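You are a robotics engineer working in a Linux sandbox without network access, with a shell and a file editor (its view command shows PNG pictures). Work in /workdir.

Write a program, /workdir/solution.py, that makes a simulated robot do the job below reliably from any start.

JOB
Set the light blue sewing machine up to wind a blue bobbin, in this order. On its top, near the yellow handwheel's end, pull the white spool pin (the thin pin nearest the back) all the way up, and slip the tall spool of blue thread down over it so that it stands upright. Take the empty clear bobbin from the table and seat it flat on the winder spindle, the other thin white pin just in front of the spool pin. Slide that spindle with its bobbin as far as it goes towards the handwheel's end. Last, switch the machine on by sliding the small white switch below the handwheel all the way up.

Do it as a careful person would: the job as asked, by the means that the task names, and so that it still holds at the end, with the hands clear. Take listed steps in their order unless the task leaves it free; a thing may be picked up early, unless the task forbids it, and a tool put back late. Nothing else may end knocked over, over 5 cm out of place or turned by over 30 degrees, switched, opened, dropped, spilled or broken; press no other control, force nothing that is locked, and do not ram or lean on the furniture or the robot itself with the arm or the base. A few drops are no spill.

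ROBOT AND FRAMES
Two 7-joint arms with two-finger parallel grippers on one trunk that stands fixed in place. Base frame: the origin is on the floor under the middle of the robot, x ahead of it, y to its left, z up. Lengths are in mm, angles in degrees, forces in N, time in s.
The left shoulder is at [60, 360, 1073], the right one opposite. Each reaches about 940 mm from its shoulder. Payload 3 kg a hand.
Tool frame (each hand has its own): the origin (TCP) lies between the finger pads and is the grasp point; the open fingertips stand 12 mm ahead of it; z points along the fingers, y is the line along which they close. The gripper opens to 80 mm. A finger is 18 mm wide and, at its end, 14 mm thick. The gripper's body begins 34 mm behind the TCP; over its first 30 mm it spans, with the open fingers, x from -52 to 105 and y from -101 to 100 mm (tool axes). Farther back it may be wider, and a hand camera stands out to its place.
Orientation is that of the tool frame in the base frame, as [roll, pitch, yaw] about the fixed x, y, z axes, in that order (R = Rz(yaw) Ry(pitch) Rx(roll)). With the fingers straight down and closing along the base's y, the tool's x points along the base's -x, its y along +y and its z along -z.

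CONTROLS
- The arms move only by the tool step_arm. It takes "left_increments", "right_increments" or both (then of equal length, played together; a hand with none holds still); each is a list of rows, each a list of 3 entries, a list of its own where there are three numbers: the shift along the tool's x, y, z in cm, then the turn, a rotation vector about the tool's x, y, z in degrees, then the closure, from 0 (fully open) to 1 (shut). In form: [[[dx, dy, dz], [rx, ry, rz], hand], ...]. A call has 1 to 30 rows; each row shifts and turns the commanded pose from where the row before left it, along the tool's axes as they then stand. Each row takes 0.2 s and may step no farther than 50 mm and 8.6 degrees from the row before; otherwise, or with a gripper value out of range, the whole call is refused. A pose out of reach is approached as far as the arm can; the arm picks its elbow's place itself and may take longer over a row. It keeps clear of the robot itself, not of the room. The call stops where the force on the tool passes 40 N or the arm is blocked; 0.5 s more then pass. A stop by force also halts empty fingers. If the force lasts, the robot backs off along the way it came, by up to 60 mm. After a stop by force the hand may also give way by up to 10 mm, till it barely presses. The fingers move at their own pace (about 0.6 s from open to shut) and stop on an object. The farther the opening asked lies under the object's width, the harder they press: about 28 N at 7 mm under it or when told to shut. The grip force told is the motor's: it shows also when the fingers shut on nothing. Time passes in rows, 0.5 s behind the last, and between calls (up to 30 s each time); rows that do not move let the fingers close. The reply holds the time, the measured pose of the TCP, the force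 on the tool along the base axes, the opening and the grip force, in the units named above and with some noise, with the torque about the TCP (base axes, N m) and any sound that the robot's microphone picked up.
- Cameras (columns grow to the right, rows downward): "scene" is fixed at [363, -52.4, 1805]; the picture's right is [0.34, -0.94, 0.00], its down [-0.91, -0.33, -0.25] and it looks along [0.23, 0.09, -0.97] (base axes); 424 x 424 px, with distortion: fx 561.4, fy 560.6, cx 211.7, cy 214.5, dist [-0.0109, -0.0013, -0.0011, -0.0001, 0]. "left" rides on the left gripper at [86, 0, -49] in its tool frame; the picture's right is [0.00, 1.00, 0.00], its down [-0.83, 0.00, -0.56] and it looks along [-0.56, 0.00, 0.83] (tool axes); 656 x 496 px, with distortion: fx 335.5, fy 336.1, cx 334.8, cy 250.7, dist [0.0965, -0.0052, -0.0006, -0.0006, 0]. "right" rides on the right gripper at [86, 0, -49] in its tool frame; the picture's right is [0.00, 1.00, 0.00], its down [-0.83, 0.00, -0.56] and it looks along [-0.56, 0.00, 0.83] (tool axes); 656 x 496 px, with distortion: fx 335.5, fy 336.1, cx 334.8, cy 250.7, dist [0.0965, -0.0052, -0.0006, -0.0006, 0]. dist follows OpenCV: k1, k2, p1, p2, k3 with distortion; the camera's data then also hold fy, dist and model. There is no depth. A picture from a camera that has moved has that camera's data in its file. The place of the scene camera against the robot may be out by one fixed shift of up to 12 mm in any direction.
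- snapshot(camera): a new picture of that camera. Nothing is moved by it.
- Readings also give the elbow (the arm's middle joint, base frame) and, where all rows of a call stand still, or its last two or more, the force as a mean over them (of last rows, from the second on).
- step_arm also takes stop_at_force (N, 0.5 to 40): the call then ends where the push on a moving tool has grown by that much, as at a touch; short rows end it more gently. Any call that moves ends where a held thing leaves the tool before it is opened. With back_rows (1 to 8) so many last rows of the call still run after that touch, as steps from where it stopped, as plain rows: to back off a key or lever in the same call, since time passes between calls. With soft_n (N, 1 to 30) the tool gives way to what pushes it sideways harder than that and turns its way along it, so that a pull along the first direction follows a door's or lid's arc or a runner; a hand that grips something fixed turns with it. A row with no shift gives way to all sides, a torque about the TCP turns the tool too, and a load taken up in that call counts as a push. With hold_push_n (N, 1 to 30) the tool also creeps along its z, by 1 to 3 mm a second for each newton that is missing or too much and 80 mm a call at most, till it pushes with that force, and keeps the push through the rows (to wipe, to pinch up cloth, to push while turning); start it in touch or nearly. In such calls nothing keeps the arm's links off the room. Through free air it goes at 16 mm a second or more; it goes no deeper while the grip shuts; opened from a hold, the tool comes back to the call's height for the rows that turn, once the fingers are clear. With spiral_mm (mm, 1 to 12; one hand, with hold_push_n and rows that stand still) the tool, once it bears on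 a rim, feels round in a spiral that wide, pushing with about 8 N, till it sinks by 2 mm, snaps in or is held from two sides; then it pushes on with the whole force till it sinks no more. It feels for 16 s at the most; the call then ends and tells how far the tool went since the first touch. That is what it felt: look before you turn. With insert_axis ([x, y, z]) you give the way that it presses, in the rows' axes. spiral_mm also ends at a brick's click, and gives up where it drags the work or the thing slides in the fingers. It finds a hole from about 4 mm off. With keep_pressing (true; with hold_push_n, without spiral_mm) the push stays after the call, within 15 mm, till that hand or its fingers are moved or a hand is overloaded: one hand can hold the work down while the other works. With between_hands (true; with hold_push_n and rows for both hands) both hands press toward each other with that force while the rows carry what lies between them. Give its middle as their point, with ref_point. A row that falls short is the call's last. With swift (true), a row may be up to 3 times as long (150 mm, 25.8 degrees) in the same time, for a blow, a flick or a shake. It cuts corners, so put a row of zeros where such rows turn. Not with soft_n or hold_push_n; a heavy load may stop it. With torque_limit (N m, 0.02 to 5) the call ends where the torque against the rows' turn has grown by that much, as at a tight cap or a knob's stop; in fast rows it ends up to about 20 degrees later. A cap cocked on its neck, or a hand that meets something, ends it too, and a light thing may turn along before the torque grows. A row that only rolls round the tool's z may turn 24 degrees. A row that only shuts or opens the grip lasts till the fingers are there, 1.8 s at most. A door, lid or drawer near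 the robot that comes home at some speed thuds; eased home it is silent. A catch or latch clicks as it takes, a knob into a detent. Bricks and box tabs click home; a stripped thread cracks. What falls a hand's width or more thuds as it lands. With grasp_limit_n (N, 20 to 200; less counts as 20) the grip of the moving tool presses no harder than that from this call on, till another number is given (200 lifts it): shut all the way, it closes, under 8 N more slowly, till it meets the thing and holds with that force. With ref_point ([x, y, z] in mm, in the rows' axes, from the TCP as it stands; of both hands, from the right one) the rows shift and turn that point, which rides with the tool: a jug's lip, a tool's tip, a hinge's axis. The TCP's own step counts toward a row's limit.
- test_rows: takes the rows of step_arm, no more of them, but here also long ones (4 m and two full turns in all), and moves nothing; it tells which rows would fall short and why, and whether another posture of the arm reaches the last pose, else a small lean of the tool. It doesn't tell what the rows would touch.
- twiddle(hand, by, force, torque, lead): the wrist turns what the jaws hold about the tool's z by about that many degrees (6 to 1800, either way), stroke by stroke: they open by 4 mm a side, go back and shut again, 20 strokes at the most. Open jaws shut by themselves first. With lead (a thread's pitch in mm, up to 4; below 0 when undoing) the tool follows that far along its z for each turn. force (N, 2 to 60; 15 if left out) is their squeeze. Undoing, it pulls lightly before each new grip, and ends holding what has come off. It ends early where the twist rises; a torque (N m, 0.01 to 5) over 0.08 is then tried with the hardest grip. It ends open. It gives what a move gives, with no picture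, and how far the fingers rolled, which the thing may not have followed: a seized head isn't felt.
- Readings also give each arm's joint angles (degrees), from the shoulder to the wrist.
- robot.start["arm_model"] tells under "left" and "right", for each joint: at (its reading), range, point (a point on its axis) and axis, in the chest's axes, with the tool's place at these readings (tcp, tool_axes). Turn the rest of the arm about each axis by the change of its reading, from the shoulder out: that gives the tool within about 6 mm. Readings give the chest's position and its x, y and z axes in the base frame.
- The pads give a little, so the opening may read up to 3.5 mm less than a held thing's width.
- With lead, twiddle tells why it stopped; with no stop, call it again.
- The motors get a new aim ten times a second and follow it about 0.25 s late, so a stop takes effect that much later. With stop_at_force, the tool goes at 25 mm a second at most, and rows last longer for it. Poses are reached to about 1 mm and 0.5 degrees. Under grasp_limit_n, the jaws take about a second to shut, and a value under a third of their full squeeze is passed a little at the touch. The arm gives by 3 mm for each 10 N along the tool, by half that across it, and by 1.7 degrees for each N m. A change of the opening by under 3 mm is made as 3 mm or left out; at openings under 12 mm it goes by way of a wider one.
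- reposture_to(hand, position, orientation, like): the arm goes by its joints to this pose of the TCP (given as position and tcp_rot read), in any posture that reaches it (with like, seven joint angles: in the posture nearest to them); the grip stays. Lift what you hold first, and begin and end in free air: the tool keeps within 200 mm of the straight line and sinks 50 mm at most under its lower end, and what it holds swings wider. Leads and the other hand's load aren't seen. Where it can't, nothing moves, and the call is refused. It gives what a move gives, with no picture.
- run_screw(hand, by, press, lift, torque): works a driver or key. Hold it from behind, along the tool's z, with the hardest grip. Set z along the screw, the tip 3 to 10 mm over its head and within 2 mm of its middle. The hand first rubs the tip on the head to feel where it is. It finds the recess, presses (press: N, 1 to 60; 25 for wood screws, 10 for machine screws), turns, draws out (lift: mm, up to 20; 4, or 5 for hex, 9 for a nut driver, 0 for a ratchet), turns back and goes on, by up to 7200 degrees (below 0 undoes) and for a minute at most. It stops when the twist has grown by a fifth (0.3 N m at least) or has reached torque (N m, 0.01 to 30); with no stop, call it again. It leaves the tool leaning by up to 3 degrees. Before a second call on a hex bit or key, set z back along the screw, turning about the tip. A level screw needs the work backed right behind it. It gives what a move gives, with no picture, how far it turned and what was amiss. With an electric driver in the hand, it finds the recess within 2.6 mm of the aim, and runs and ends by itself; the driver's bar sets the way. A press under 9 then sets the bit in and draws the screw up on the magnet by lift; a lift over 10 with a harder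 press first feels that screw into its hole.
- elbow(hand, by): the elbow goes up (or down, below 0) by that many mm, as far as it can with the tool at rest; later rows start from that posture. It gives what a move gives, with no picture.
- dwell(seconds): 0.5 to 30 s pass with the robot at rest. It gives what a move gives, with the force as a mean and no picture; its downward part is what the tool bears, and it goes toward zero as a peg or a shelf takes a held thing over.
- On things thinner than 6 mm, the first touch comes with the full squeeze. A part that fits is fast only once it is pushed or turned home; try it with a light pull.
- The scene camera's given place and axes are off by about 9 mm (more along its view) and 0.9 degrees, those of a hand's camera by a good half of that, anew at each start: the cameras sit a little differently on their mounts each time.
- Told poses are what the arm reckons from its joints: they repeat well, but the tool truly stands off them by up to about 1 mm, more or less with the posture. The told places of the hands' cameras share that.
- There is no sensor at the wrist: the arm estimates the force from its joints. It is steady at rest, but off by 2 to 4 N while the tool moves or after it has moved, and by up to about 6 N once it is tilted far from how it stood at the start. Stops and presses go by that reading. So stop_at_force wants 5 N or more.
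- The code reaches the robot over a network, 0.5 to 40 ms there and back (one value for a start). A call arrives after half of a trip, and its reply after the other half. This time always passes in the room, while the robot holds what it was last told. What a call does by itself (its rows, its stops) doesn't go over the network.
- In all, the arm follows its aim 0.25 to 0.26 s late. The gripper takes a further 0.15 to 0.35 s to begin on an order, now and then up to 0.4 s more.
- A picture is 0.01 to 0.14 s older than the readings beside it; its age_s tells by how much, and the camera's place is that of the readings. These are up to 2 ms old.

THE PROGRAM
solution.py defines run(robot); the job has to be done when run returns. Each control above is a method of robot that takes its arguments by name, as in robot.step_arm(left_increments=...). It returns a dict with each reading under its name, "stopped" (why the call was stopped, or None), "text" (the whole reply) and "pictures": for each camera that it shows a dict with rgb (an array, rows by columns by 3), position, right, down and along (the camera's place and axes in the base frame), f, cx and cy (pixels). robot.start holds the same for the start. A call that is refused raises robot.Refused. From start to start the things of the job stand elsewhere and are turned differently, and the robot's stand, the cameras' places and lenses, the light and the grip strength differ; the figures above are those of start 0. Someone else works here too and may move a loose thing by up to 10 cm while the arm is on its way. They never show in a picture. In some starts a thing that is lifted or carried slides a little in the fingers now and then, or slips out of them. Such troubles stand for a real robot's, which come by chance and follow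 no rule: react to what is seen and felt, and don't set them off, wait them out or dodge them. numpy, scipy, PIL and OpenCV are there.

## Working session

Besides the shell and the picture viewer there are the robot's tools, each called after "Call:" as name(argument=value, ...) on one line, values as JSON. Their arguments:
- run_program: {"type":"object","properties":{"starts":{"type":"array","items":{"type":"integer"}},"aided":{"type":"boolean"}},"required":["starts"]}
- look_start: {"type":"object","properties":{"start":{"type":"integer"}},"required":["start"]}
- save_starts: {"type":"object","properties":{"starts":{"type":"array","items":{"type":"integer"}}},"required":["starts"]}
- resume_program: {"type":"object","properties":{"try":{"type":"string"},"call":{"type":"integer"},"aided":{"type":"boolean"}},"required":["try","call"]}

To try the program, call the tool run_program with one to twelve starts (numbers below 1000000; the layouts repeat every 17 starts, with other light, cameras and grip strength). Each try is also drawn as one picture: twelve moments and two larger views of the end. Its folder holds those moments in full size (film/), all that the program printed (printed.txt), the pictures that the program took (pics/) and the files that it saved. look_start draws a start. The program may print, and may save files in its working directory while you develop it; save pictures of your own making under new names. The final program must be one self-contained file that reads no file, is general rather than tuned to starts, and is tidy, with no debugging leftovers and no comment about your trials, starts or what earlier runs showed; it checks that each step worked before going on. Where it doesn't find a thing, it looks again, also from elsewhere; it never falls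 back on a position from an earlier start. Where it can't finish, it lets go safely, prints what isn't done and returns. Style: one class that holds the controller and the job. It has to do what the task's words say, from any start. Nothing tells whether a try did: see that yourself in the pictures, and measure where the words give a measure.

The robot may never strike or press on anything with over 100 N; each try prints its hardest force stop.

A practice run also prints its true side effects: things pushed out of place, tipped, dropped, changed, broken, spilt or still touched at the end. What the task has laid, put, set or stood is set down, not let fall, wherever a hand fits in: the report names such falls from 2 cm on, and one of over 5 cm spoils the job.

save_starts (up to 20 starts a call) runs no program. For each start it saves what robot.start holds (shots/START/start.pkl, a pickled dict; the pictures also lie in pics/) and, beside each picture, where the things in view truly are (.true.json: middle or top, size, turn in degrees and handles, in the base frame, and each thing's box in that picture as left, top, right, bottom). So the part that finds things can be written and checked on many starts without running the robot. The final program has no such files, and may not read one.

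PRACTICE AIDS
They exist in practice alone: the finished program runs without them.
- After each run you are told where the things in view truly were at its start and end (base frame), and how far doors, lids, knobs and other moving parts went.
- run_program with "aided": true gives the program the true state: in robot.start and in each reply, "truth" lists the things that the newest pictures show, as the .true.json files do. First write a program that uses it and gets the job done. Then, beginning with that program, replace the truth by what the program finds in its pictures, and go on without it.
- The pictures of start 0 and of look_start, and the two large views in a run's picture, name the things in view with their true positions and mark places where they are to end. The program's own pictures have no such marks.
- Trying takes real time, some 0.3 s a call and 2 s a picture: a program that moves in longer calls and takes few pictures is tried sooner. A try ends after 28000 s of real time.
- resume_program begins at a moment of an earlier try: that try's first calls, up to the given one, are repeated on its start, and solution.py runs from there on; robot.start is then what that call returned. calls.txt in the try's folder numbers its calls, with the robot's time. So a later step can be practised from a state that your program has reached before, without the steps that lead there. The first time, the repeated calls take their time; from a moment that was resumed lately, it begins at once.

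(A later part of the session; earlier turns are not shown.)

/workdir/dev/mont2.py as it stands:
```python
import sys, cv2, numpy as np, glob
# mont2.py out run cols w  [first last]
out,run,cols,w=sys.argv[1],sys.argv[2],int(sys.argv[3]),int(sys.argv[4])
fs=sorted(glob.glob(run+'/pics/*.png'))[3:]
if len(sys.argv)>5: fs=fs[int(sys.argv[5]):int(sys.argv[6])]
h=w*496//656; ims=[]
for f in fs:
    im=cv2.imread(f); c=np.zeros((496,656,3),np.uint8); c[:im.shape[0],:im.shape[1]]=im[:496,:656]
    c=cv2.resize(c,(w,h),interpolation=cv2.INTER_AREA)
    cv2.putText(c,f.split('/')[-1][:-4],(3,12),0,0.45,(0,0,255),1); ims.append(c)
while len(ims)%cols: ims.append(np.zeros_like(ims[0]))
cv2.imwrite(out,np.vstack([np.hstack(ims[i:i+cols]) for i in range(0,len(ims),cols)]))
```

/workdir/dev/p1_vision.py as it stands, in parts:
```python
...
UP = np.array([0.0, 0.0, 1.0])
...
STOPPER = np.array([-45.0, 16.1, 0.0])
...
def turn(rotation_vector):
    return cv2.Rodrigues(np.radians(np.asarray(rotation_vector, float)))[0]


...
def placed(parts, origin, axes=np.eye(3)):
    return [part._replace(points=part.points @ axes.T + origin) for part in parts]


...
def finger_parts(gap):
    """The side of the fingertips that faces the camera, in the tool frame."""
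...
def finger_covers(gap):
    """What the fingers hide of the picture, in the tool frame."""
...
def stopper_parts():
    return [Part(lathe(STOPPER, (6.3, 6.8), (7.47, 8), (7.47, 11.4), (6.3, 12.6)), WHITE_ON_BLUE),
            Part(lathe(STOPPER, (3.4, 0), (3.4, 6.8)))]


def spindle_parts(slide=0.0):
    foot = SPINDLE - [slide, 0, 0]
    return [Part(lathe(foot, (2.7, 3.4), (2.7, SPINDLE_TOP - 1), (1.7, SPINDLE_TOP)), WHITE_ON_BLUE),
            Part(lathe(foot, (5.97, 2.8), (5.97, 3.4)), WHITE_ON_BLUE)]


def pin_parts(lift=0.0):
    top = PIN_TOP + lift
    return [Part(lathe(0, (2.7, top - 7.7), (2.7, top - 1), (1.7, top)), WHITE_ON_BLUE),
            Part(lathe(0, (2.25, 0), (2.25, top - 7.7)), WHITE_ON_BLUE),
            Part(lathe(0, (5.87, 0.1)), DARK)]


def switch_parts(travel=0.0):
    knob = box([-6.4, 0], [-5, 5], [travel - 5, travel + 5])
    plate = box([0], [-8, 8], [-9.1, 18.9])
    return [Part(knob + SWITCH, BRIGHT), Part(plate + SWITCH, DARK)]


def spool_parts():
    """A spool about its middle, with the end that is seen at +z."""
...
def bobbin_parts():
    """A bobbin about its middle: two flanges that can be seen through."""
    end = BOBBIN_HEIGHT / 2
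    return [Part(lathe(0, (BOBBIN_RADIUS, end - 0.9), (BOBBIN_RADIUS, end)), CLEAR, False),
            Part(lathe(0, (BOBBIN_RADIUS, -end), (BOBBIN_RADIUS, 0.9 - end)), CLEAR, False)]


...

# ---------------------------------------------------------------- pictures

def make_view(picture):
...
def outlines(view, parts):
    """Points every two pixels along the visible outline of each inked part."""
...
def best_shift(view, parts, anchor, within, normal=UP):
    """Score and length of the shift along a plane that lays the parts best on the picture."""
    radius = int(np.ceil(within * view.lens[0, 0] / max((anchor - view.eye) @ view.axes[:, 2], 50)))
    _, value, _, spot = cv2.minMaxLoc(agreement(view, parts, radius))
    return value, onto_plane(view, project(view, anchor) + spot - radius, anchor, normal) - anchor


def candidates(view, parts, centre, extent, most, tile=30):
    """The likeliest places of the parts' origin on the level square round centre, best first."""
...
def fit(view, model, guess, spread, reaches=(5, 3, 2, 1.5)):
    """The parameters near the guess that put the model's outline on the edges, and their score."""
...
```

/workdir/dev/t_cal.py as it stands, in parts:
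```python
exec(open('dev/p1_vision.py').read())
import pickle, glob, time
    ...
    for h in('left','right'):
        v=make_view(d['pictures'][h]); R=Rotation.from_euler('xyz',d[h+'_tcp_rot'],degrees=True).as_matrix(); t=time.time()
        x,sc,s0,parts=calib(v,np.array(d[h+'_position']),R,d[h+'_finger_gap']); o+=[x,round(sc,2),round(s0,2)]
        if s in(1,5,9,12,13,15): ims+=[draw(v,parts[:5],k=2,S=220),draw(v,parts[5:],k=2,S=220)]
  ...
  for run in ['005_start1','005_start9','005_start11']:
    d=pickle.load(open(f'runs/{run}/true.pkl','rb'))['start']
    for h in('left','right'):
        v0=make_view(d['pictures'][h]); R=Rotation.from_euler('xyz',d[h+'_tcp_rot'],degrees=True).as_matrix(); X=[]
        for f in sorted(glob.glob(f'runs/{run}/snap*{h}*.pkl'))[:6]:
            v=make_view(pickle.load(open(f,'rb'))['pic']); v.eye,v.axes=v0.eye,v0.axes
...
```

View /workdir/dev/a.png

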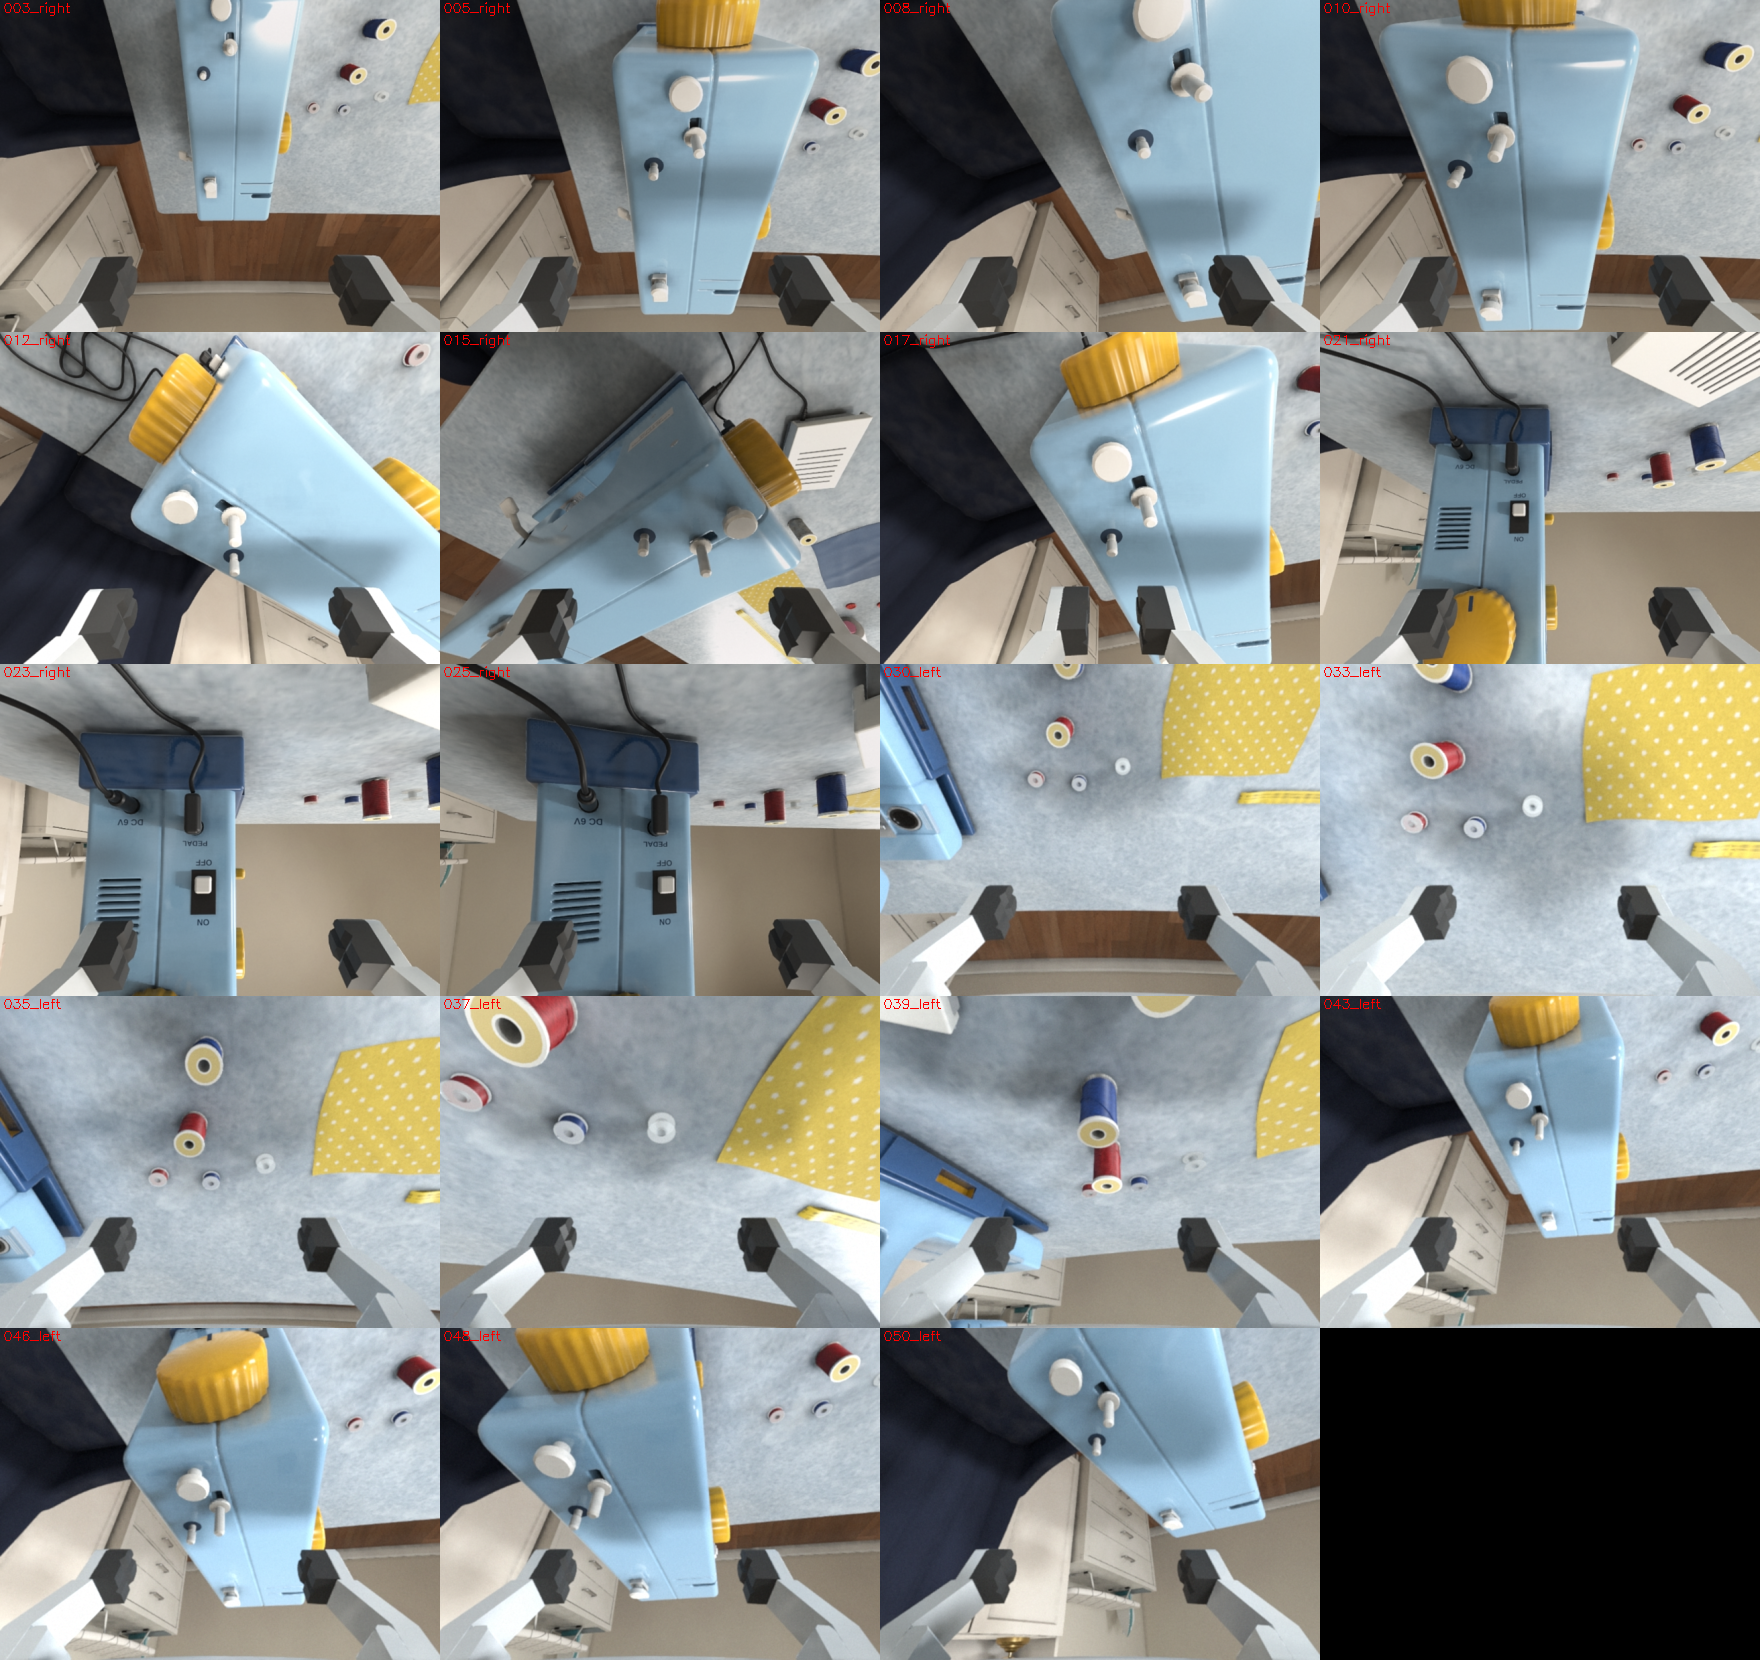

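```bash
cd /workdir && cat > dev/off.py <<'EOF'
exec(open('dev/p1_vision.py').read())
import pickle, glob, time
np.set_printoptions(precision=2,suppress=True,linewidth=200)
def draw(v,parts,c=None,k=3,S=320,txt=''):
    L=outlines(v,parts); P=np.vstack([l.pixels for l in L]) if L else np.zeros((1,2))
    if c is None: c=P.mean(0)
    im=cv2.warpAffine(np.clip(v.rgb[:,:,::-1],0,255).astype(np.uint8),np.array([[k,0,S/2-k*c[0]],[0,k,S/2-k*c[1]]]),(S,S),flags=cv2.INTER_CUBIC)
    for x,y in np.round((P-c)*k+S/2).astype(int): cv2.circle(im,(int(x),int(y)),0,(0,0,255),-1)
    cv2.putText(im,txt,(3,12),0,0.4,(0,0,255),1)
    return im
def sheet(ims,cols,out='dev/a.png'):
    ims=list(ims)
    while len(ims)%cols: ims.append(np.zeros_like(ims[0]))
    cv2.imwrite(out,np.vstack([np.hstack(ims[i:i+cols]) for i in range(0,len(ims),cols)]))
def calib(view,tcp,R,gap):
    parts=finger_parts(gap)
    along=view.axes[:,2]
    best=max((best_shift(view,placed(parts,tcp+d*along,R),tcp+d*along,18,along)+(d,) for d in range(-26,27,2)),key=lambda t:t[0])
    g=np.r_[R.T@(best[1]+best[2]*along),0,0,0]
    model=lambda x:placed(parts,tcp+R@x[:3],R@turn(x[3:]))
    return fit(view,model,g,[3,3,3,.3,.3,.5])
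def load(run):
    T=pickle.load(open(f'runs/{run}/true.pkl','rb')); d=T['start']; V={}
    for h in('left','right'):
        v0=make_view(d['pictures'][h]); R=Rotation.from_euler('xyz',d[h+'_tcp_rot'],degrees=True).as_matrix(); P=np.array(d[h+'_position'])
        mt,Mt=R.T@(v0.eye-P),R.T@v0.axes
        fs=sorted(glob.glob(f'runs/{run}/snap*{h}*.pkl'))
        v=make_view(pickle.load(open(fs[0],'rb'))['pic']); v.eye,v.axes=v0.eye,v0.axes
        x,sc=calib(v,P,R,80); Q=turn(x[3:]); m,M=Q.T@(mt-x[:3]),Q.T@Mt
        for f in fs:
            v=make_view(pickle.load(open(f,'rb'))['pic']); Rr=v.axes@Mt.T; Pp=v.eye-Rr@mt
            v.eye,v.axes,v.tcp,v.tool=Pp+Rr@m,Rr@M,Pp,Rr
            k=f.split('snap_')[1][:-4]; gap=20 if k.startswith('06') else 80
            v.covers=[c@Rr.T+Pp for c in finger_covers(gap)]
            V[k]=v
    return T,V
EOF
cat > dev/t_mach.py <<'EOF'
exec(open('dev/off.py').read())
def machine(x): return placed(stopper_parts()+spindle_parts(x[5])+pin_parts(x[4]),x[:3],turn(x[3]*UP))
ims=[]
for run in ['005_start1','005_start9','005_start11']:
    T,V=load(run); pin=T['pin']
    for k,v in V.items():
        if 'far' in k:
            for dz in(-36,0,30):
                t=time.time(); c=pin+[10,20,dz]
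                S=candidates(v,placed(stopper_parts(),-STOPPER),c,120,4); P=candidates(v,pin_parts(),c,120,4)
                print(run,dz,'stop',np.round(np.array(S)-pin-STOPPER)[:,:2].tolist(),'pin',np.round(np.array(P)-pin)[:,:2].tolist(),round(time.time()-t,2))
        if 'top' in k or 'far' in k:
            t=time.time(); x,s=fit(v,machine,np.r_[pin+[1,-1,1],0,0,0],[3,3,3,3,1,1]); print(run,k,x-np.r_[pin,0,0,0],round(s,2),round(time.time()-t,2))
            if run!='005_start9': ims.append(draw(v,machine(x),k=1.5,S=290,txt=k))
sheet(ims,6)
EOF
python3 dev/t_mach.py
```

```text
005_start1 15_left_top [-0.22 -0.27  0.63  0.15 -0.25  0.24] 0.75 0.05
005_start1 16_left_top [ 0.02 -0.39  0.8   0.16 -0.17 -0.02] 0.74 0.04
005_start1 17_left_top [-0.01 -0.24  0.62  0.09 -0.15  0.01] 0.68 0.04
005_start1 18_left_top [-0.12 -1.15  0.95  0.06 -0.12 -0.  ] 0.71 0.04
005_start1 -36 stop [[28.0, 6.0], [132.0, 73.0], [1.0, -2.0], [55.0, 133.0]] pin [[7.0, -4.0], [84.0, 90.0], [8.0, 136.0], [68.0, 91.0]] 0.23
005_start1 0 stop [[113.0, 61.0], [169.0, -16.0], [21.0, 6.0], [43.0, 104.0]] pin [[-0.0, -1.0], [28.0, 99.0], [65.0, 80.0], [115.0, -4.0]] 0.22
005_start1 30 stop [[144.0, -13.0], [38.0, 92.0], [93.0, 53.0], [135.0, -14.0]] pin [[-7.0, 2.0], [92.0, 0.0], [18.0, 87.0], [-9.0, 106.0]] 0.24
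005_start1 00_right_far [-0.4  -1.24 -0.94  0.19  0.03  0.11] 0.75 0.02
005_start1 01_right_top [ 0.13 -0.43  0.05  0.09 -0.03 -0.01] 0.72 0.04
005_start1 02_right_top [-0.19  0.2   0.13  0.15  0.01 -0.01] 0.67 0.04
005_start1 03_right_top [ 0.44 -0.68 -0.21  0.08 -0.04 -0.07] 0.73 0.04
005_start1 04_right_top [-0.53  0.57 -0.02  0.34 -0.11 -0.13] 0.73 0.04
005_start1 05_right_top [ 1.28 -0.16 -0.34  0.12  0.15 -0.05] 0.72 0.04
005_start1 06_right_top [ 0.1   0.22 -0.43  0.23  0.03 -0.09] 0.73 0.04
005_start9 15_left_top [ 0.13 -0.29  0.92  0.37 -0.13  0.15] 0.73 0.04
005_start9 16_left_top [ 0.57 -0.42  0.92  0.38  0.03 -0.12] 0.72 0.04
005_start9 17_left_top [ 0.8  -0.41  0.59  0.36  0.24 -0.13] 0.63 0.04
005_start9 18_left_top [-0.21 -0.21  0.47  0.45 -0.16  0.07] 0.7 0.04
005_start9 -36 stop [[27.0, 6.0], [57.0, 137.0], [132.0, 73.0], [104.0, 72.0]] pin [[7.0, -4.0], [88.0, 90.0], [10.0, 140.0], [61.0, 90.0]] 0.21
005_start9 0 stop [[113.0, 63.0], [14.0, 130.0], [23.0, 6.0], [170.0, -15.0]] pin [[-0.0, -1.0], [67.0, 81.0], [3.0, 123.0], [33.0, 103.0]] 0.21
005_start9 30 stop [[147.0, -12.0], [95.0, 55.0], [40.0, 98.0], [19.0, 6.0]] pin [[-6.0, 3.0], [93.0, 2.0], [21.0, 93.0], [53.0, 74.0]] 0.24
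005_start9 00_right_far [-0.45 -0.63  0.44  0.4   0.07  0.09] 0.75 0.02
005_start9 01_right_top [-0.06 -0.36 -0.34  0.23 -0.06  0.06] 0.71 0.04
005_start9 02_right_top [ 0.31 -0.41 -0.57  0.33 -0.14 -0.02] 0.65 0.04
005_start9 03_right_top [ 0.01 -0.01 -0.34  0.25 -0.08  0.01] 0.71 0.04
005_start9 04_right_top [ 0.92 -0.59 -0.65  0.38 -0.17 -0.1 ] 0.71 0.04
005_start9 05_right_top [-0.26 -0.63 -0.52  0.36  0.02 -0.02] 0.72 0.04
005_start9 06_right_top [ 0.08 -0.48 -0.28  0.27 -0.13 -0.03] 0.71 0.04
005_start11 15_left_top [ 1.25  0.3  -0.29  0.23  0.09 -0.09] 0.76 0.03
005_start11 16_left_top [ 0.1  -0.1   0.99  0.31  0.1  -0.29] 0.74 0.04
005_start11 17_left_top [ 0.92 -0.21  0.11  0.28  0.   -0.16] 0.69 0.04
005_start11 18_left_top [ 0.44 -0.59  0.21  0.46  0.03 -0.05] 0.74 0.04
005_start11 -36 stop [[2.0, -2.0], [55.0, 136.0], [29.0, 7.0], [132.0, 74.0]] pin [[9.0, -4.0], [84.0, 91.0], [43.0, 117.0], [1.0, 143.0]] 0.23
005_start11 0 stop [[-0.0, -1.0], [113.0, 64.0], [170.0, -14.0], [23.0, 7.0]] pin [[0.0, -0.0], [66.0, 82.0], [28.0, 104.0], [-6.0, 124.0]] 0.25
005_start11 30 stop [[-1.0, -0.0], [145.0, -11.0], [137.0, -12.0], [94.0, 55.0]] pin [[-6.0, 3.0], [18.0, 92.0], [93.0, 2.0], [-7.0, 111.0]] 0.26
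005_start11 00_right_far [ 0.41 -0.27 -1.2   0.41 -0.2   0.06] 0.77 0.02
005_start11 01_right_top [-0.02 -0.37  0.65  0.23 -0.07  0.04] 0.72 0.04
005_start11 02_right_top [ 0.46 -0.68 -0.45  0.11 -0.18  0.01] 0.67 0.04
005_start11 03_right_top [ 0.57 -1.29 -0.82  0.14 -0.05  0.02] 0.73 0.04
005_start11 04_right_top [ 0.78 -0.43 -0.85  0.3  -0.32 -0.04] 0.73 0.04
005_start11 05_right_top [ 0.14 -1.23 -0.54  0.22  0.07 -0.02] 0.72 0.04
005_start11 06_right_top [ 0.49 -0.06 -0.84  0.4  -0.08  0.05] 0.73 0.03
```

View /workdir/dev/a.png

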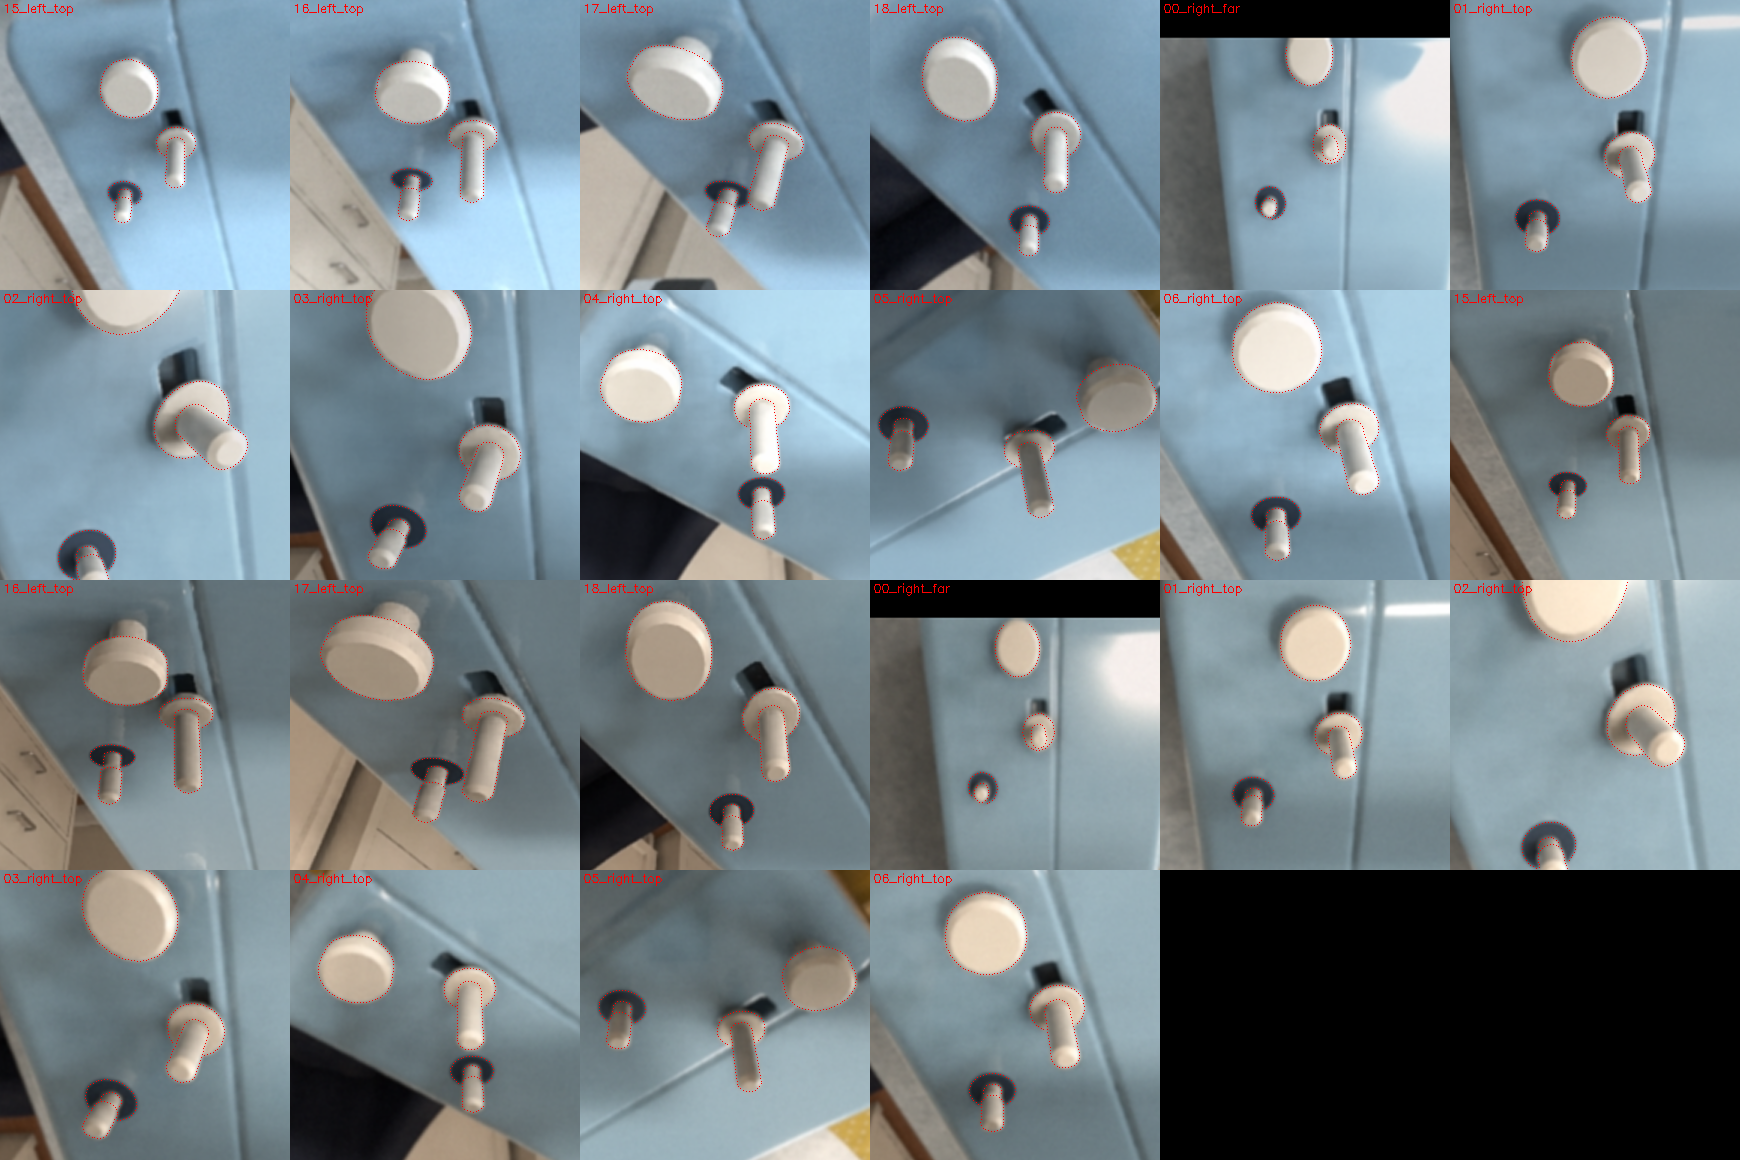

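```bash
cd /workdir && cat > dev/t_things.py <<'EOF'
exec(open('dev/off.py').read())
ims=[]
for run in ['005_start1','005_start9','005_start11']:
    T,V=load(run); pin=T['pin']
    for k,v in V.items():
        if 'sw' in k:
            m=lambda x: placed(switch_parts(x[3]),x[:3])
            sh=best_shift(v,m(np.r_[pin,0]),pin+SWITCH,6,np.array([1.,0,0]))
            x,s=fit(v,m,np.r_[pin+sh[1],0],[1,2,2,1]); print(run,k,x-np.r_[pin,0],round(s,2),round(sh[0],2))
            if run!='005_start9':ims.append(draw(v,m(x),k=3,S=290,txt=k))
        if 'table' in k or 'bob' in k or 'spool' in k:
            for name,parts,c,h in(('spool',spool_parts(),T['spool'],22),('bob',bobbin_parts(),T['bob'],5.8)):
                t=time.time(); c=np.r_[c[:2],750+h]
                C=candidates(v,parts,np.r_[pin[:2]+[40,280],750+h],180,8); out=[]
                for q in C:
                    m=lambda x: placed(parts,x)
                    x,s=fit(v,m,q,[3,3,1]); out.append((round(s,2),np.round(x-c,1).tolist()))
                    if np.linalg.norm(x-c)<6 and run!='005_start9' and k[:2] in('10','12','13','14'): ims.append(draw(v,m(x),k=4 if name=='bob' else 2,S=290,txt=k))
                print(run,k,name,out[:6],round(time.time()-t,2))
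sheet(ims,6)
EOF
python3 dev/t_things.py
```

```text
005_start1 10_left_table spool [(0.83, [61.5, -16.4, -0.0]), (0.43, [136.3, 217.8, -0.0]), (0.41, [112.2, -49.7, 0.1]), (0.31, [119.2, 2.8, -0.3]), (0.12, [95.3, 60.8, -0.1]), (0.25, [99.4, 114.0, -0.2])] 0.6
005_start1 10_left_table bob [(0.88, [-0.7, -0.3, -0.3]), (0.73, [22.9, -61.3, -0.1]), (0.7, [17.9, -121.1, -0.1]), (0.41, [24.7, 103.6, 0.0]), (0.32, [-97.2, 38.3, 0.0]), (0.37, [60.6, -117.4, 0.0])] 0.23
005_start1 11_left_table spool [(0.82, [61.7, -16.1, 0.1]), (0.62, [234.5, 172.6, -0.0]), (0.0, [217.8, -57.7, 0.0]), (0.6, [220.4, 173.3, 0.2]), (0.53, [235.9, -44.9, -0.0]), (0.34, [135.1, 214.7, -0.3])] 0.62
005_start1 11_left_table bob [(0.88, [-0.4, -0.4, -0.7]), (0.7, [23.3, -61.2, -0.4]), (0.64, [18.4, -121.2, -0.7]), (0.46, [-97.5, 38.0, 0.0]), (0.21, [119.1, 99.0, -0.2]), (0.38, [111.4, 95.5, -0.1])] 0.29
005_start1 12_left_table spool [(0.87, [0.1, -0.6, 0.1]), (0.76, [61.9, -16.3, -0.0]), (0.59, [205.7, -120.7, -0.3]), (0.0, [207.1, 141.7, 0.0]), (0.62, [228.4, 127.4, -0.1]), (0.28, [200.3, 131.7, -0.0])] 0.71
005_start1 12_left_table bob [(0.6, [18.4, -121.0, -0.4]), (0.66, [-0.2, -0.3, -0.6]), (0.6, [23.1, -61.3, -0.4]), (0.26, [118.7, -227.5, -0.2]), (0.35, [16.8, 106.3, -0.0]), (0.31, [-40.3, -75.8, -0.2])] 0.29
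005_start1 13_left_bob spool [(0.0, [196.2, 207.6, 0.0]), (0.86, [61.5, -14.9, -0.7]), (0.58, [212.4, 205.4, -1.0]), (0.47, [202.2, 197.3, -0.4]), (0.0, [278.4, -6.0, 0.0]), (0.42, [271.9, 7.8, -0.2])] 0.62
005_start1 13_left_bob bob [(0.71, [23.5, -60.0, -1.7]), (0.73, [-0.2, 1.3, -1.7]), (0.68, [19.4, -120.8, -2.8]), (0.36, [15.9, 105.1, -0.1]), (0.3, [112.6, 127.9, -0.1]), (0.31, [17.4, 167.9, 0.1])] 0.25
005_start1 14_left_spool spool [(0.83, [0.3, -1.0, 0.7]), (0.63, [61.9, -16.8, 0.6]), (0.41, [283.8, 43.9, -1.3]), (0.0, [301.4, 64.4, 0.0]), (0.37, [-2.7, -173.1, -0.0]), (0.31, [15.5, -130.7, -1.1])] 0.83
005_start1 14_left_spool bob [(0.12, [-67.0, -78.5, -0.5]), (0.35, [1.1, -0.7, -0.6]), (0.34, [-15.7, -62.0, 0.0]), (0.23, [41.5, -65.6, 0.2]), (0.24, [-85.9, -72.7, 0.2]), (0.26, [109.2, -193.2, 0.5])] 0.3
005_start1 07_right_sw [-0.41 -0.37 -1.14 -0.17] 0.92 0.92
005_start1 08_right_sw [-0.92  0.   -0.6   0.01] 0.93 0.93
005_start1 09_right_sw [-0.1   0.15 -0.79 -0.04] 0.84 0.9
005_start9 10_left_table spool [(0.84, [65.7, -26.3, 0.4]), (0.38, [117.7, -60.9, -0.3]), (0.38, [140.0, 201.6, -0.0]), (0.25, [124.7, -7.1, 0.1]), (0.23, [116.6, 28.7, -0.1]), (0.22, [103.8, 101.0, -0.1])] 0.63
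005_start9 10_left_table bob [(0.85, [0.4, -1.0, -0.3]), (0.71, [-1.0, -101.2, -0.2]), (0.77, [3.5, -41.0, -0.0]), (0.31, [-100.1, 53.7, 0.0]), (0.37, [3.9, 124.7, 0.1]), (0.39, [-104.6, -43.6, 0.0])] 0.25
005_start9 11_left_table spool [(0.82, [65.6, -26.4, 0.7]), (0.19, [258.6, -89.8, 0.1]), (0.34, [138.4, 197.9, 0.1]), (0.15, [125.3, -0.1, -0.2]), (0.15, [264.3, 200.8, 0.5]), (0.14, [115.4, -51.1, -0.1])] 0.62
005_start9 11_left_table bob [(0.85, [0.6, -1.2, -0.6]), (0.71, [3.6, -41.2, -0.4]), (0.66, [-0.8, -101.8, -0.9]), (0.3, [-91.3, 53.4, 0.2]), (0.28, [-64.7, -59.4, -0.0]), (0.22, [-90.0, 25.5, 0.0])] 0.27
005_start9 12_left_table spool [(0.92, [0.2, -0.7, 1.0]), (0.75, [65.6, -25.3, 0.4]), (0.64, [273.4, -167.7, 0.3]), (0.2, [268.4, 182.8, -0.1]), (0.2, [101.8, -59.0, -0.4]), (0.2, [109.9, -9.5, 0.1])] 0.74
005_start9 12_left_table bob [(0.65, [0.9, 0.3, -0.8]), (0.67, [-0.7, -100.3, -0.6]), (0.64, [3.7, -40.0, -0.5]), (0.32, [-3.9, 127.6, -0.0]), (0.32, [-61.3, -54.6, -0.0]), (0.3, [31.5, -96.9, 0.1])] 0.3
005_start9 13_left_bob spool [(0.43, [268.7, 243.2, -1.0]), (0.04, [242.6, 235.1, -0.1]), (0.13, [122.6, 152.6, 0.1]), (0.07, [137.5, -6.8, -0.1]), (0.16, [90.7, 76.6, 0.7]), (0.19, [247.2, 203.7, -0.8])] 0.6
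005_start9 13_left_bob bob [(0.76, [2.3, -0.2, -1.5]), (0.69, [5.1, -40.9, -1.1]), (0.65, [1.0, -102.2, -1.8]), (0.25, [97.9, 168.3, 0.4]), (0.24, [5.5, 113.0, -0.2]), (0.21, [-43.1, 94.2, 0.3])] 0.24
005_start9 14_left_spool spool [(0.68, [65.1, -25.1, 0.4]), (0.8, [0.5, -0.5, 0.2]), (0.2, [18.4, -129.8, 0.0]), (0.31, [67.5, -33.9, -1.2]), (0.27, [119.4, -138.6, 0.6]), (0.28, [254.6, 74.5, -0.8])] 0.8
005_start9 14_left_spool bob [(0.37, [6.1, -76.0, -0.2]), (0.34, [2.8, -87.8, -0.5]), (0.33, [-86.4, -47.8, -0.3]), (0.29, [106.1, -238.9, 0.1]), (0.25, [32.5, -80.3, 0.2]), (0.26, [0.1, 0.5, -0.2])] 0.32
005_start9 07_right_sw [ 0.28  0.09 -1.21 -0.19] 0.9 0.89
005_start9 08_right_sw [ 0.43  0.05 -0.41  0.12] 0.91 0.91
005_start9 09_right_sw [-0.11  0.06 -0.53 -0.05] 0.79 0.89
005_start11 10_left_table spool [(0.87, [75.5, -22.8, -0.1]), (0.44, [126.1, -56.2, -0.4]), (0.37, [149.2, 208.4, -0.1]), (0.21, [133.3, -2.4, 0.2]), (0.19, [121.5, 54.8, -0.2]), (0.21, [51.8, -163.3, -0.1])] 0.7
005_start11 10_left_table bob [(0.85, [0.1, 0.3, -0.4]), (0.72, [9.1, -64.6, -0.2]), (0.68, [4.2, -124.3, -0.3]), (0.38, [10.4, 99.3, 0.1]), (0.22, [-86.5, 29.9, 0.1]), (0.35, [45.9, -122.6, -0.0])] 0.26
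005_start11 11_left_table spool [(0.83, [74.9, -21.5, -2.0]), (0.0, [263.2, -62.1, 0.0]), (0.47, [266.4, 202.4, 0.3]), (0.29, [148.0, 203.5, -0.1]), (0.23, [70.4, -6.6, -0.5]), (0.2, [124.4, -40.2, -0.6])] 0.74
005_start11 11_left_table bob [(0.84, [-1.4, 1.4, -1.2]), (0.69, [7.6, -62.7, -0.8]), (0.65, [2.9, -121.9, -0.9]), (0.27, [-58.9, -80.0, -0.2]), (0.27, [-92.9, 32.5, 0.2]), (0.0, [132.3, -142.9, 0.0])] 0.29
005_start11 12_left_table spool [(0.76, [75.4, -23.4, -0.2]), (0.0, [262.5, 191.9, 0.0]), (0.92, [0.3, -0.5, 0.4]), (0.54, [263.7, -126.3, -0.2]), (0.62, [261.2, 171.3, -0.2]), (0.29, [131.4, 187.6, 0.3])] 0.76
005_start11 12_left_table bob [(0.68, [0.4, -0.2, -0.8]), (0.63, [4.4, -125.3, -0.6]), (0.6, [9.2, -65.3, -0.5]), (0.25, [96.4, -195.1, 0.1]), (0.35, [2.4, 102.2, 0.1]), (0.28, [-55.8, -79.2, -0.2])] 0.29
005_start11 13_left_bob spool [(-0.02, [223.7, 226.0, -0.6]), (0.27, [243.4, 223.7, -0.9]), (0.13, [133.7, 169.8, -0.9]), (0.1, [134.2, 160.1, -0.7]), (0.12, [124.0, -2.9, -1.1]), (0.08, [103.0, 92.1, -1.1])] 0.59
005_start11 13_left_bob bob [(0.7, [12.2, -65.8, -1.1]), (0.78, [3.1, 0.5, -1.2]), (0.33, [6.0, 101.2, -0.2]), (0.2, [13.2, 94.8, -0.2]), (0.29, [104.7, 149.2, 0.2]), (0.3, [8.0, 147.1, -0.1])] 0.24
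005_start11 14_left_spool spool [(0.74, [75.3, -22.8, -0.3]), (0.8, [0.7, -0.2, -0.2]), (0.31, [82.3, -25.3, -1.5]), (0.37, [14.6, -186.3, -1.0]), (0.3, [126.0, -135.9, 0.9]), (0.27, [25.8, -130.9, -0.7])] 0.77
005_start11 14_left_spool bob [(0.3, [11.5, -104.3, -0.2]), (0.12, [-89.7, -69.8, -0.3]), (0.36, [14.5, -97.7, -0.6]), (0.1, [37.3, -103.0, -0.3]), (0.3, [-0.2, 0.8, -0.3]), (0.38, [-64.0, -253.7, 0.2])] 0.3
005_start11 07_right_sw [ 0.16 -0.41 -1.18 -0.1 ] 0.91 0.91
005_start11 08_right_sw [-0.04 -0.25 -0.11 -0.03] 0.91 0.91
005_start11 09_right_sw [ 0.55 -1.   -0.29  0.04] 0.89 0.9
```

View /workdir/dev/a.png

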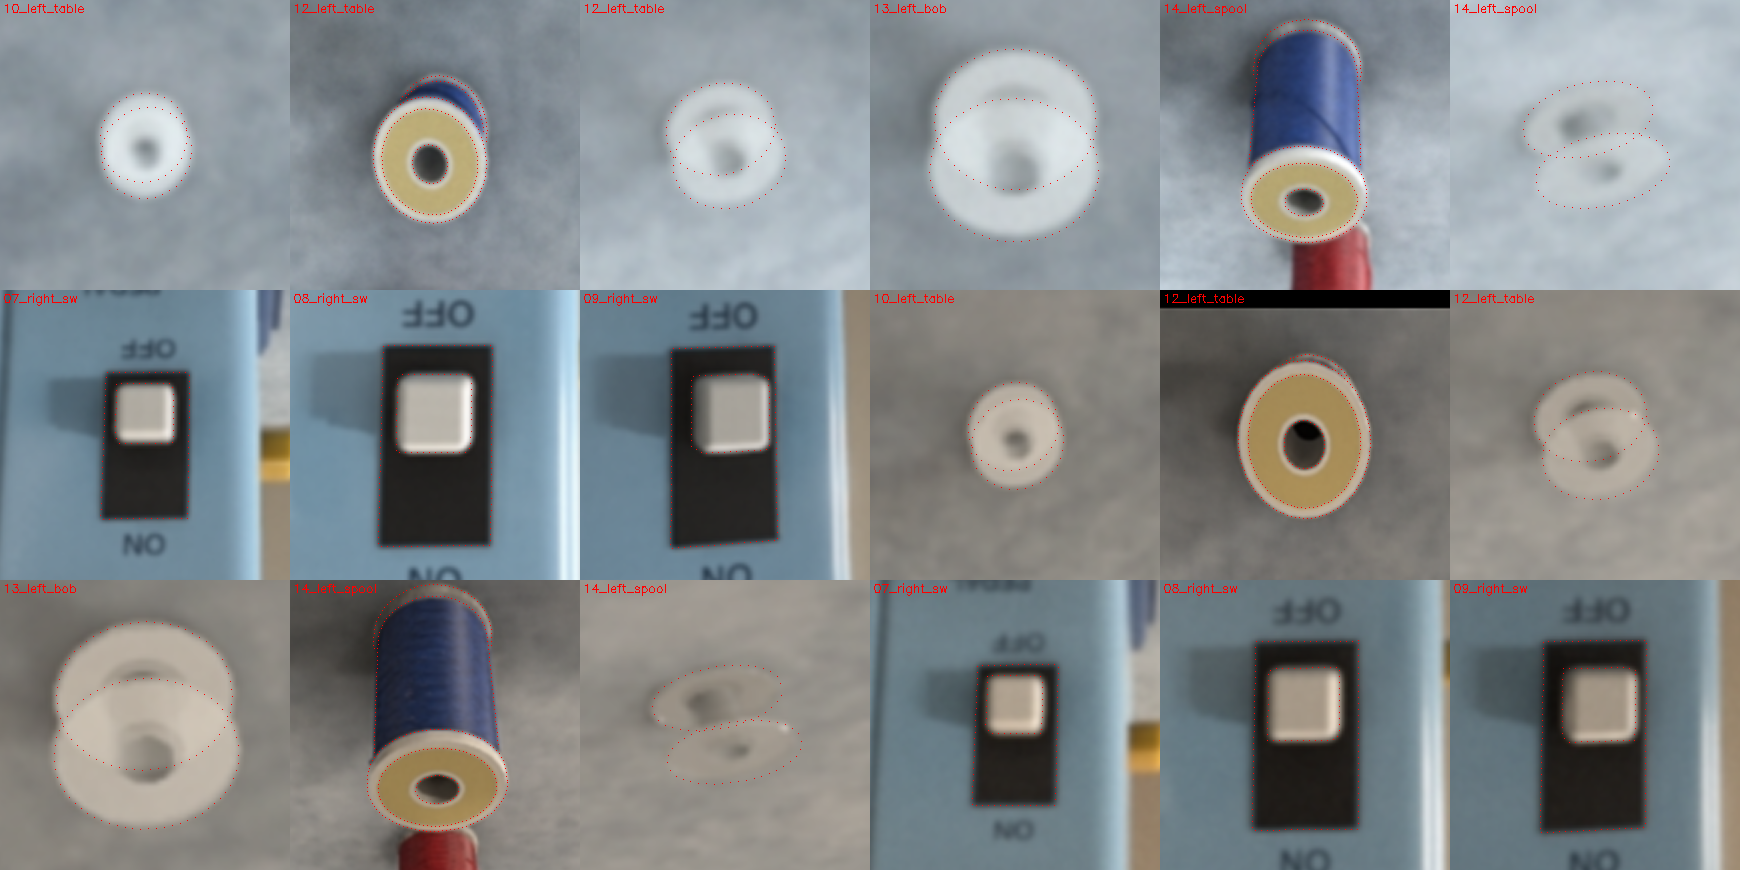

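```bash
cd /workdir && python3 dev/mont2.py dev/a.png runs/004_start0 4 440 5 21 && cat runs/004_start0/printed.txt | cut -c1-220 | head -90
```

```text
right -> [ 650. -117. 1060.] at [649.8, -117.6, 1060.4] [-179.9, 0.2, 160.2] F [-0.5, 1.1, 0.8] gap 20.0 stop None t 2.7 []
right settle [ 650. -117. 1020.] [650.7, -117.0, 1019.9] [179.9, 0.0, 159.9] F [2.3, 1.5, 2.5] n 2 q [11.0, 18.5, 12.6, 101.9, -4.5, 60.0, 45.3]
right settle [ 650. -117. 1000.] [650.1, -117.2, 1000.1] [179.9, -0.1, 159.9] F [-0.3, -0.2, 3.4] n 2 q [11.1, 19.6, 12.4, 103.4, -4.7, 57.5, 45.5]
right jaws 0 -> 4.1 28.6 F [1.2, 1.3, 3.2] [650.2, -116.8, 1000.2] None
right -> [ 650. -117. 1008.] at [649.9, -117.0, 1008.4] [-180.0, 0.0, 159.9] F [5.4, 2.6, 1.3] gap 4.1 stop None t 11.2 []
right -> [ 650. -117. 1016.] at [650.0, -116.9, 1015.2] [-180.0, 0.0, 159.9] F [4.8, 2.6, 0.0] gap 4.1 stop None t 12.1 []
right -> [ 650. -117. 1024.] at [650.0, -116.9, 1024.2] [179.9, 0.0, 160.4] F [5.2, 2.6, -0.2] gap 4.3 stop None t 13.2 []
right -> [ 650. -117. 1030.] at [649.9, -116.9, 1030.0] [-180.0, 0.0, 160.0] F [4.6, 3.5, -0.1] gap 4.1 stop None t 14.2 []
right -> [ 650. -117. 1032.] at [650.0, -117.1, 1032.0] [179.9, 0.0, 160.0] F [4.2, 4.4, -0.6] gap 4.1 stop None t 14.9 []
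right -> [ 650. -117. 1034.] at [650.0, -116.9, 1032.0] [-180.0, 0.0, 160.0] F [1.7, 2.5, -4.1] gap 4.1 stop None t 15.6 []
right -> [ 650. -117. 1036.] at [650.0, -116.9, 1032.0] [-180.0, -0.2, 160.0] F [3.7, 3.8, -10.9] gap 4.1 stop None t 16.6 []
right -> [ 650. -117. 1038.] at [649.7, -118.2, 1036.0] [-179.7, -0.3, 160.0] F [3.2, 0.6, -18.4] gap 4.1 stop None t 17.5 []
t_contact_force: [3.2, 0.6, -18.4]
right_wrist_torque: [-0.02, 0.19, -0.06]
right_finger_gap: 4.1
right_grasp_force: 28.1
right_joint angles: [11.1, 17.6, 12.5, 100.6, -4.3, 62.6, 45.1]
right_elbow: [226.0, -309.0, 1350.0]
right joints allow a turn about the tool's z of: [70.0, -280.0]
chest position: [0.6, -0.0, 1073.0]
chest axes: [[1.0, 0.0, -0.0005], [0.0, 1.0, 0.0001], [0.0005, -0.0001, 1.0]]
right jaws 20 -> 20.2 0.1 F [-0.1, 0.5, 1.5] [648.6, -118.6, 1036.1] None
right -> [ 650. -117. 1070.] at [650.6, -116.2, 1078.0] [-179.9, 0.3, 160.1] F [-0.2, 2.3, 0.7] gap 20.2 stop None t 20.3 []
right -> [ 450 -330 1160] at [448.2, -329.3, 1158.3] [179.4, 0.1, 179.5] F [1.8, 1.6, 2.6] gap 20.2 stop None t 22.5 []
left -> [645. 151. 860.] at [644.1, 151.7, 861.2] [179.7, 20.0, -180.0] F [-1.0, 1.3, 1.5] gap 50.0 stop None t 24.8 []
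left settle [645. 151. 787.] [645.1, 151.1, 787.2] [-179.7, 20.0, -180.0] F [-0.3, 1.7, 1.0] n 2 q [22.9, 36.1, -6.0, 120.6, -29.7, 5.0, 47.8]
left jaws 0 -> 24.3 28.1 F [-0.4, 2.0, 1.1] [645.2, 151.1, 787.3] None
left -> [645. 151. 850.] at [644.4, 150.7, 849.8] [179.8, 20.0, 179.9] F [-0.6, 0.9, 1.2] gap 24.3 stop None t 29.7 []
left -> [ 645.  151. 1090.] at [645.0, 151.7, 1089.8] [179.9, 19.9, 179.9] F [-0.1, 0.2, -0.5] gap 24.3 stop None t 31.7 []
left -> [ 650. -117. 1090.] at [650.2, -117.1, 1091.0] [179.8, 20.3, 150.0] F [-1.0, 1.2, -0.3] gap 24.3 stop None t 33.6 []
left settle [ 650. -117. 1072.] [650.0, -117.2, 1071.9] [179.9, 20.2, 150.0] F [0.4, 1.2, 1.0] n 2 q [26.6, 28.8, 16.1, 85.3, -15.0, 47.7, 17.7]
left -> [ 650. -117. 1058.] at [649.7, -116.6, 1057.8] [-180.0, 19.5, 150.0] F [0.2, -0.4, 2.0] gap 24.3 stop None t 37.4 []
left -> [ 650. -117. 1018.] at [649.8, -116.2, 1035.8] [-180.0, 19.7, 150.1] F [-0.3, 1.6, 2.7] gap 24.3 stop stopped in row 6 (left hand): the force on the tool changed by as much as was asked; the commanded pose now li
left jaws 45 -> 45.4 0.1 F [-0.8, 1.9, 1.6] [649.8, -116.2, 1035.8] None
left -> [ 650. -117. 1090.] at [650.4, -117.2, 1090.3] [180.0, 20.3, 150.1] F [-0.7, 1.3, 0.5] gap 45.4 stop None t 41.5 []
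left -> [ 700  150 1090] at [700.6, 149.2, 1090.2] [-179.9, 9.9, -150.1] F [-2.0, -0.4, -0.4] gap 45.4 stop None t 43.6 []
left -> [745. 207. 800.] at [745.0, 208.0, 799.6] [180.0, 9.9, -150.3] F [-0.3, -0.5, 1.2] gap 45.4 stop None t 45.8 []
left settle [745. 207. 772.] [745.3, 207.2, 772.0] [-179.6, 10.1, -150.2] F [-0.5, 0.3, 1.2] n 2 q [14.5, 48.2, -1.6, 94.6, -10.9, 30.0, 52.5]
left -> [745. 207. 758.] at [745.6, 206.7, 763.8] [179.9, 10.1, -149.8] F [-0.2, 1.2, 0.8] gap 45.4 stop stopped in row 8 (left hand): the force on the tool changed by as much as was asked; the commanded pose now lies on
left -> [745.6 206.7 764.8] at [745.6, 206.8, 764.7] [179.9, 9.8, -150.1] F [0.1, 1.6, 0.5] gap 45.4 stop None t 51.8 []
left jaws 0 -> 19.4 27.8 F [0.0, 2.0, 0.3] [745.5, 206.5, 764.4] None
left -> [745. 207. 830.] at [744.3, 207.8, 829.8] [-180.0, 10.0, -150.2] F [-0.8, 1.4, 0.2] gap 19.4 stop None t 54.8 []
left -> [ 745.  207. 1070.] at [744.3, 207.6, 1070.9] [-180.0, 10.1, -149.7] F [0.4, 1.9, -0.5] gap 19.4 stop None t 56.7 []
left -> [ 630.  -94. 1070.] at [630.3, -93.6, 1070.4] [-179.9, 10.1, 168.0] F [0.2, 1.6, 1.0] gap 19.4 stop None t 59.0 []
left settle [ 630.  -94. 1024.] [630.2, -94.0, 1023.8] [179.9, 9.9, 168.0] F [-0.9, -0.1, 0.8] n 2 q [29.9, 30.3, 12.0, 85.6, -13.0, 56.5, 34.3]
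left -> [ 630.  -94. 1002.] at [630.2, -94.0, 1021.3] [179.8, 9.9, 168.0] F [0.3, 0.7, 1.5] gap 19.4 stop stopped in row 5 (left hand): the force on the tool changed by as much as was asked; the commanded pose now lies o
```

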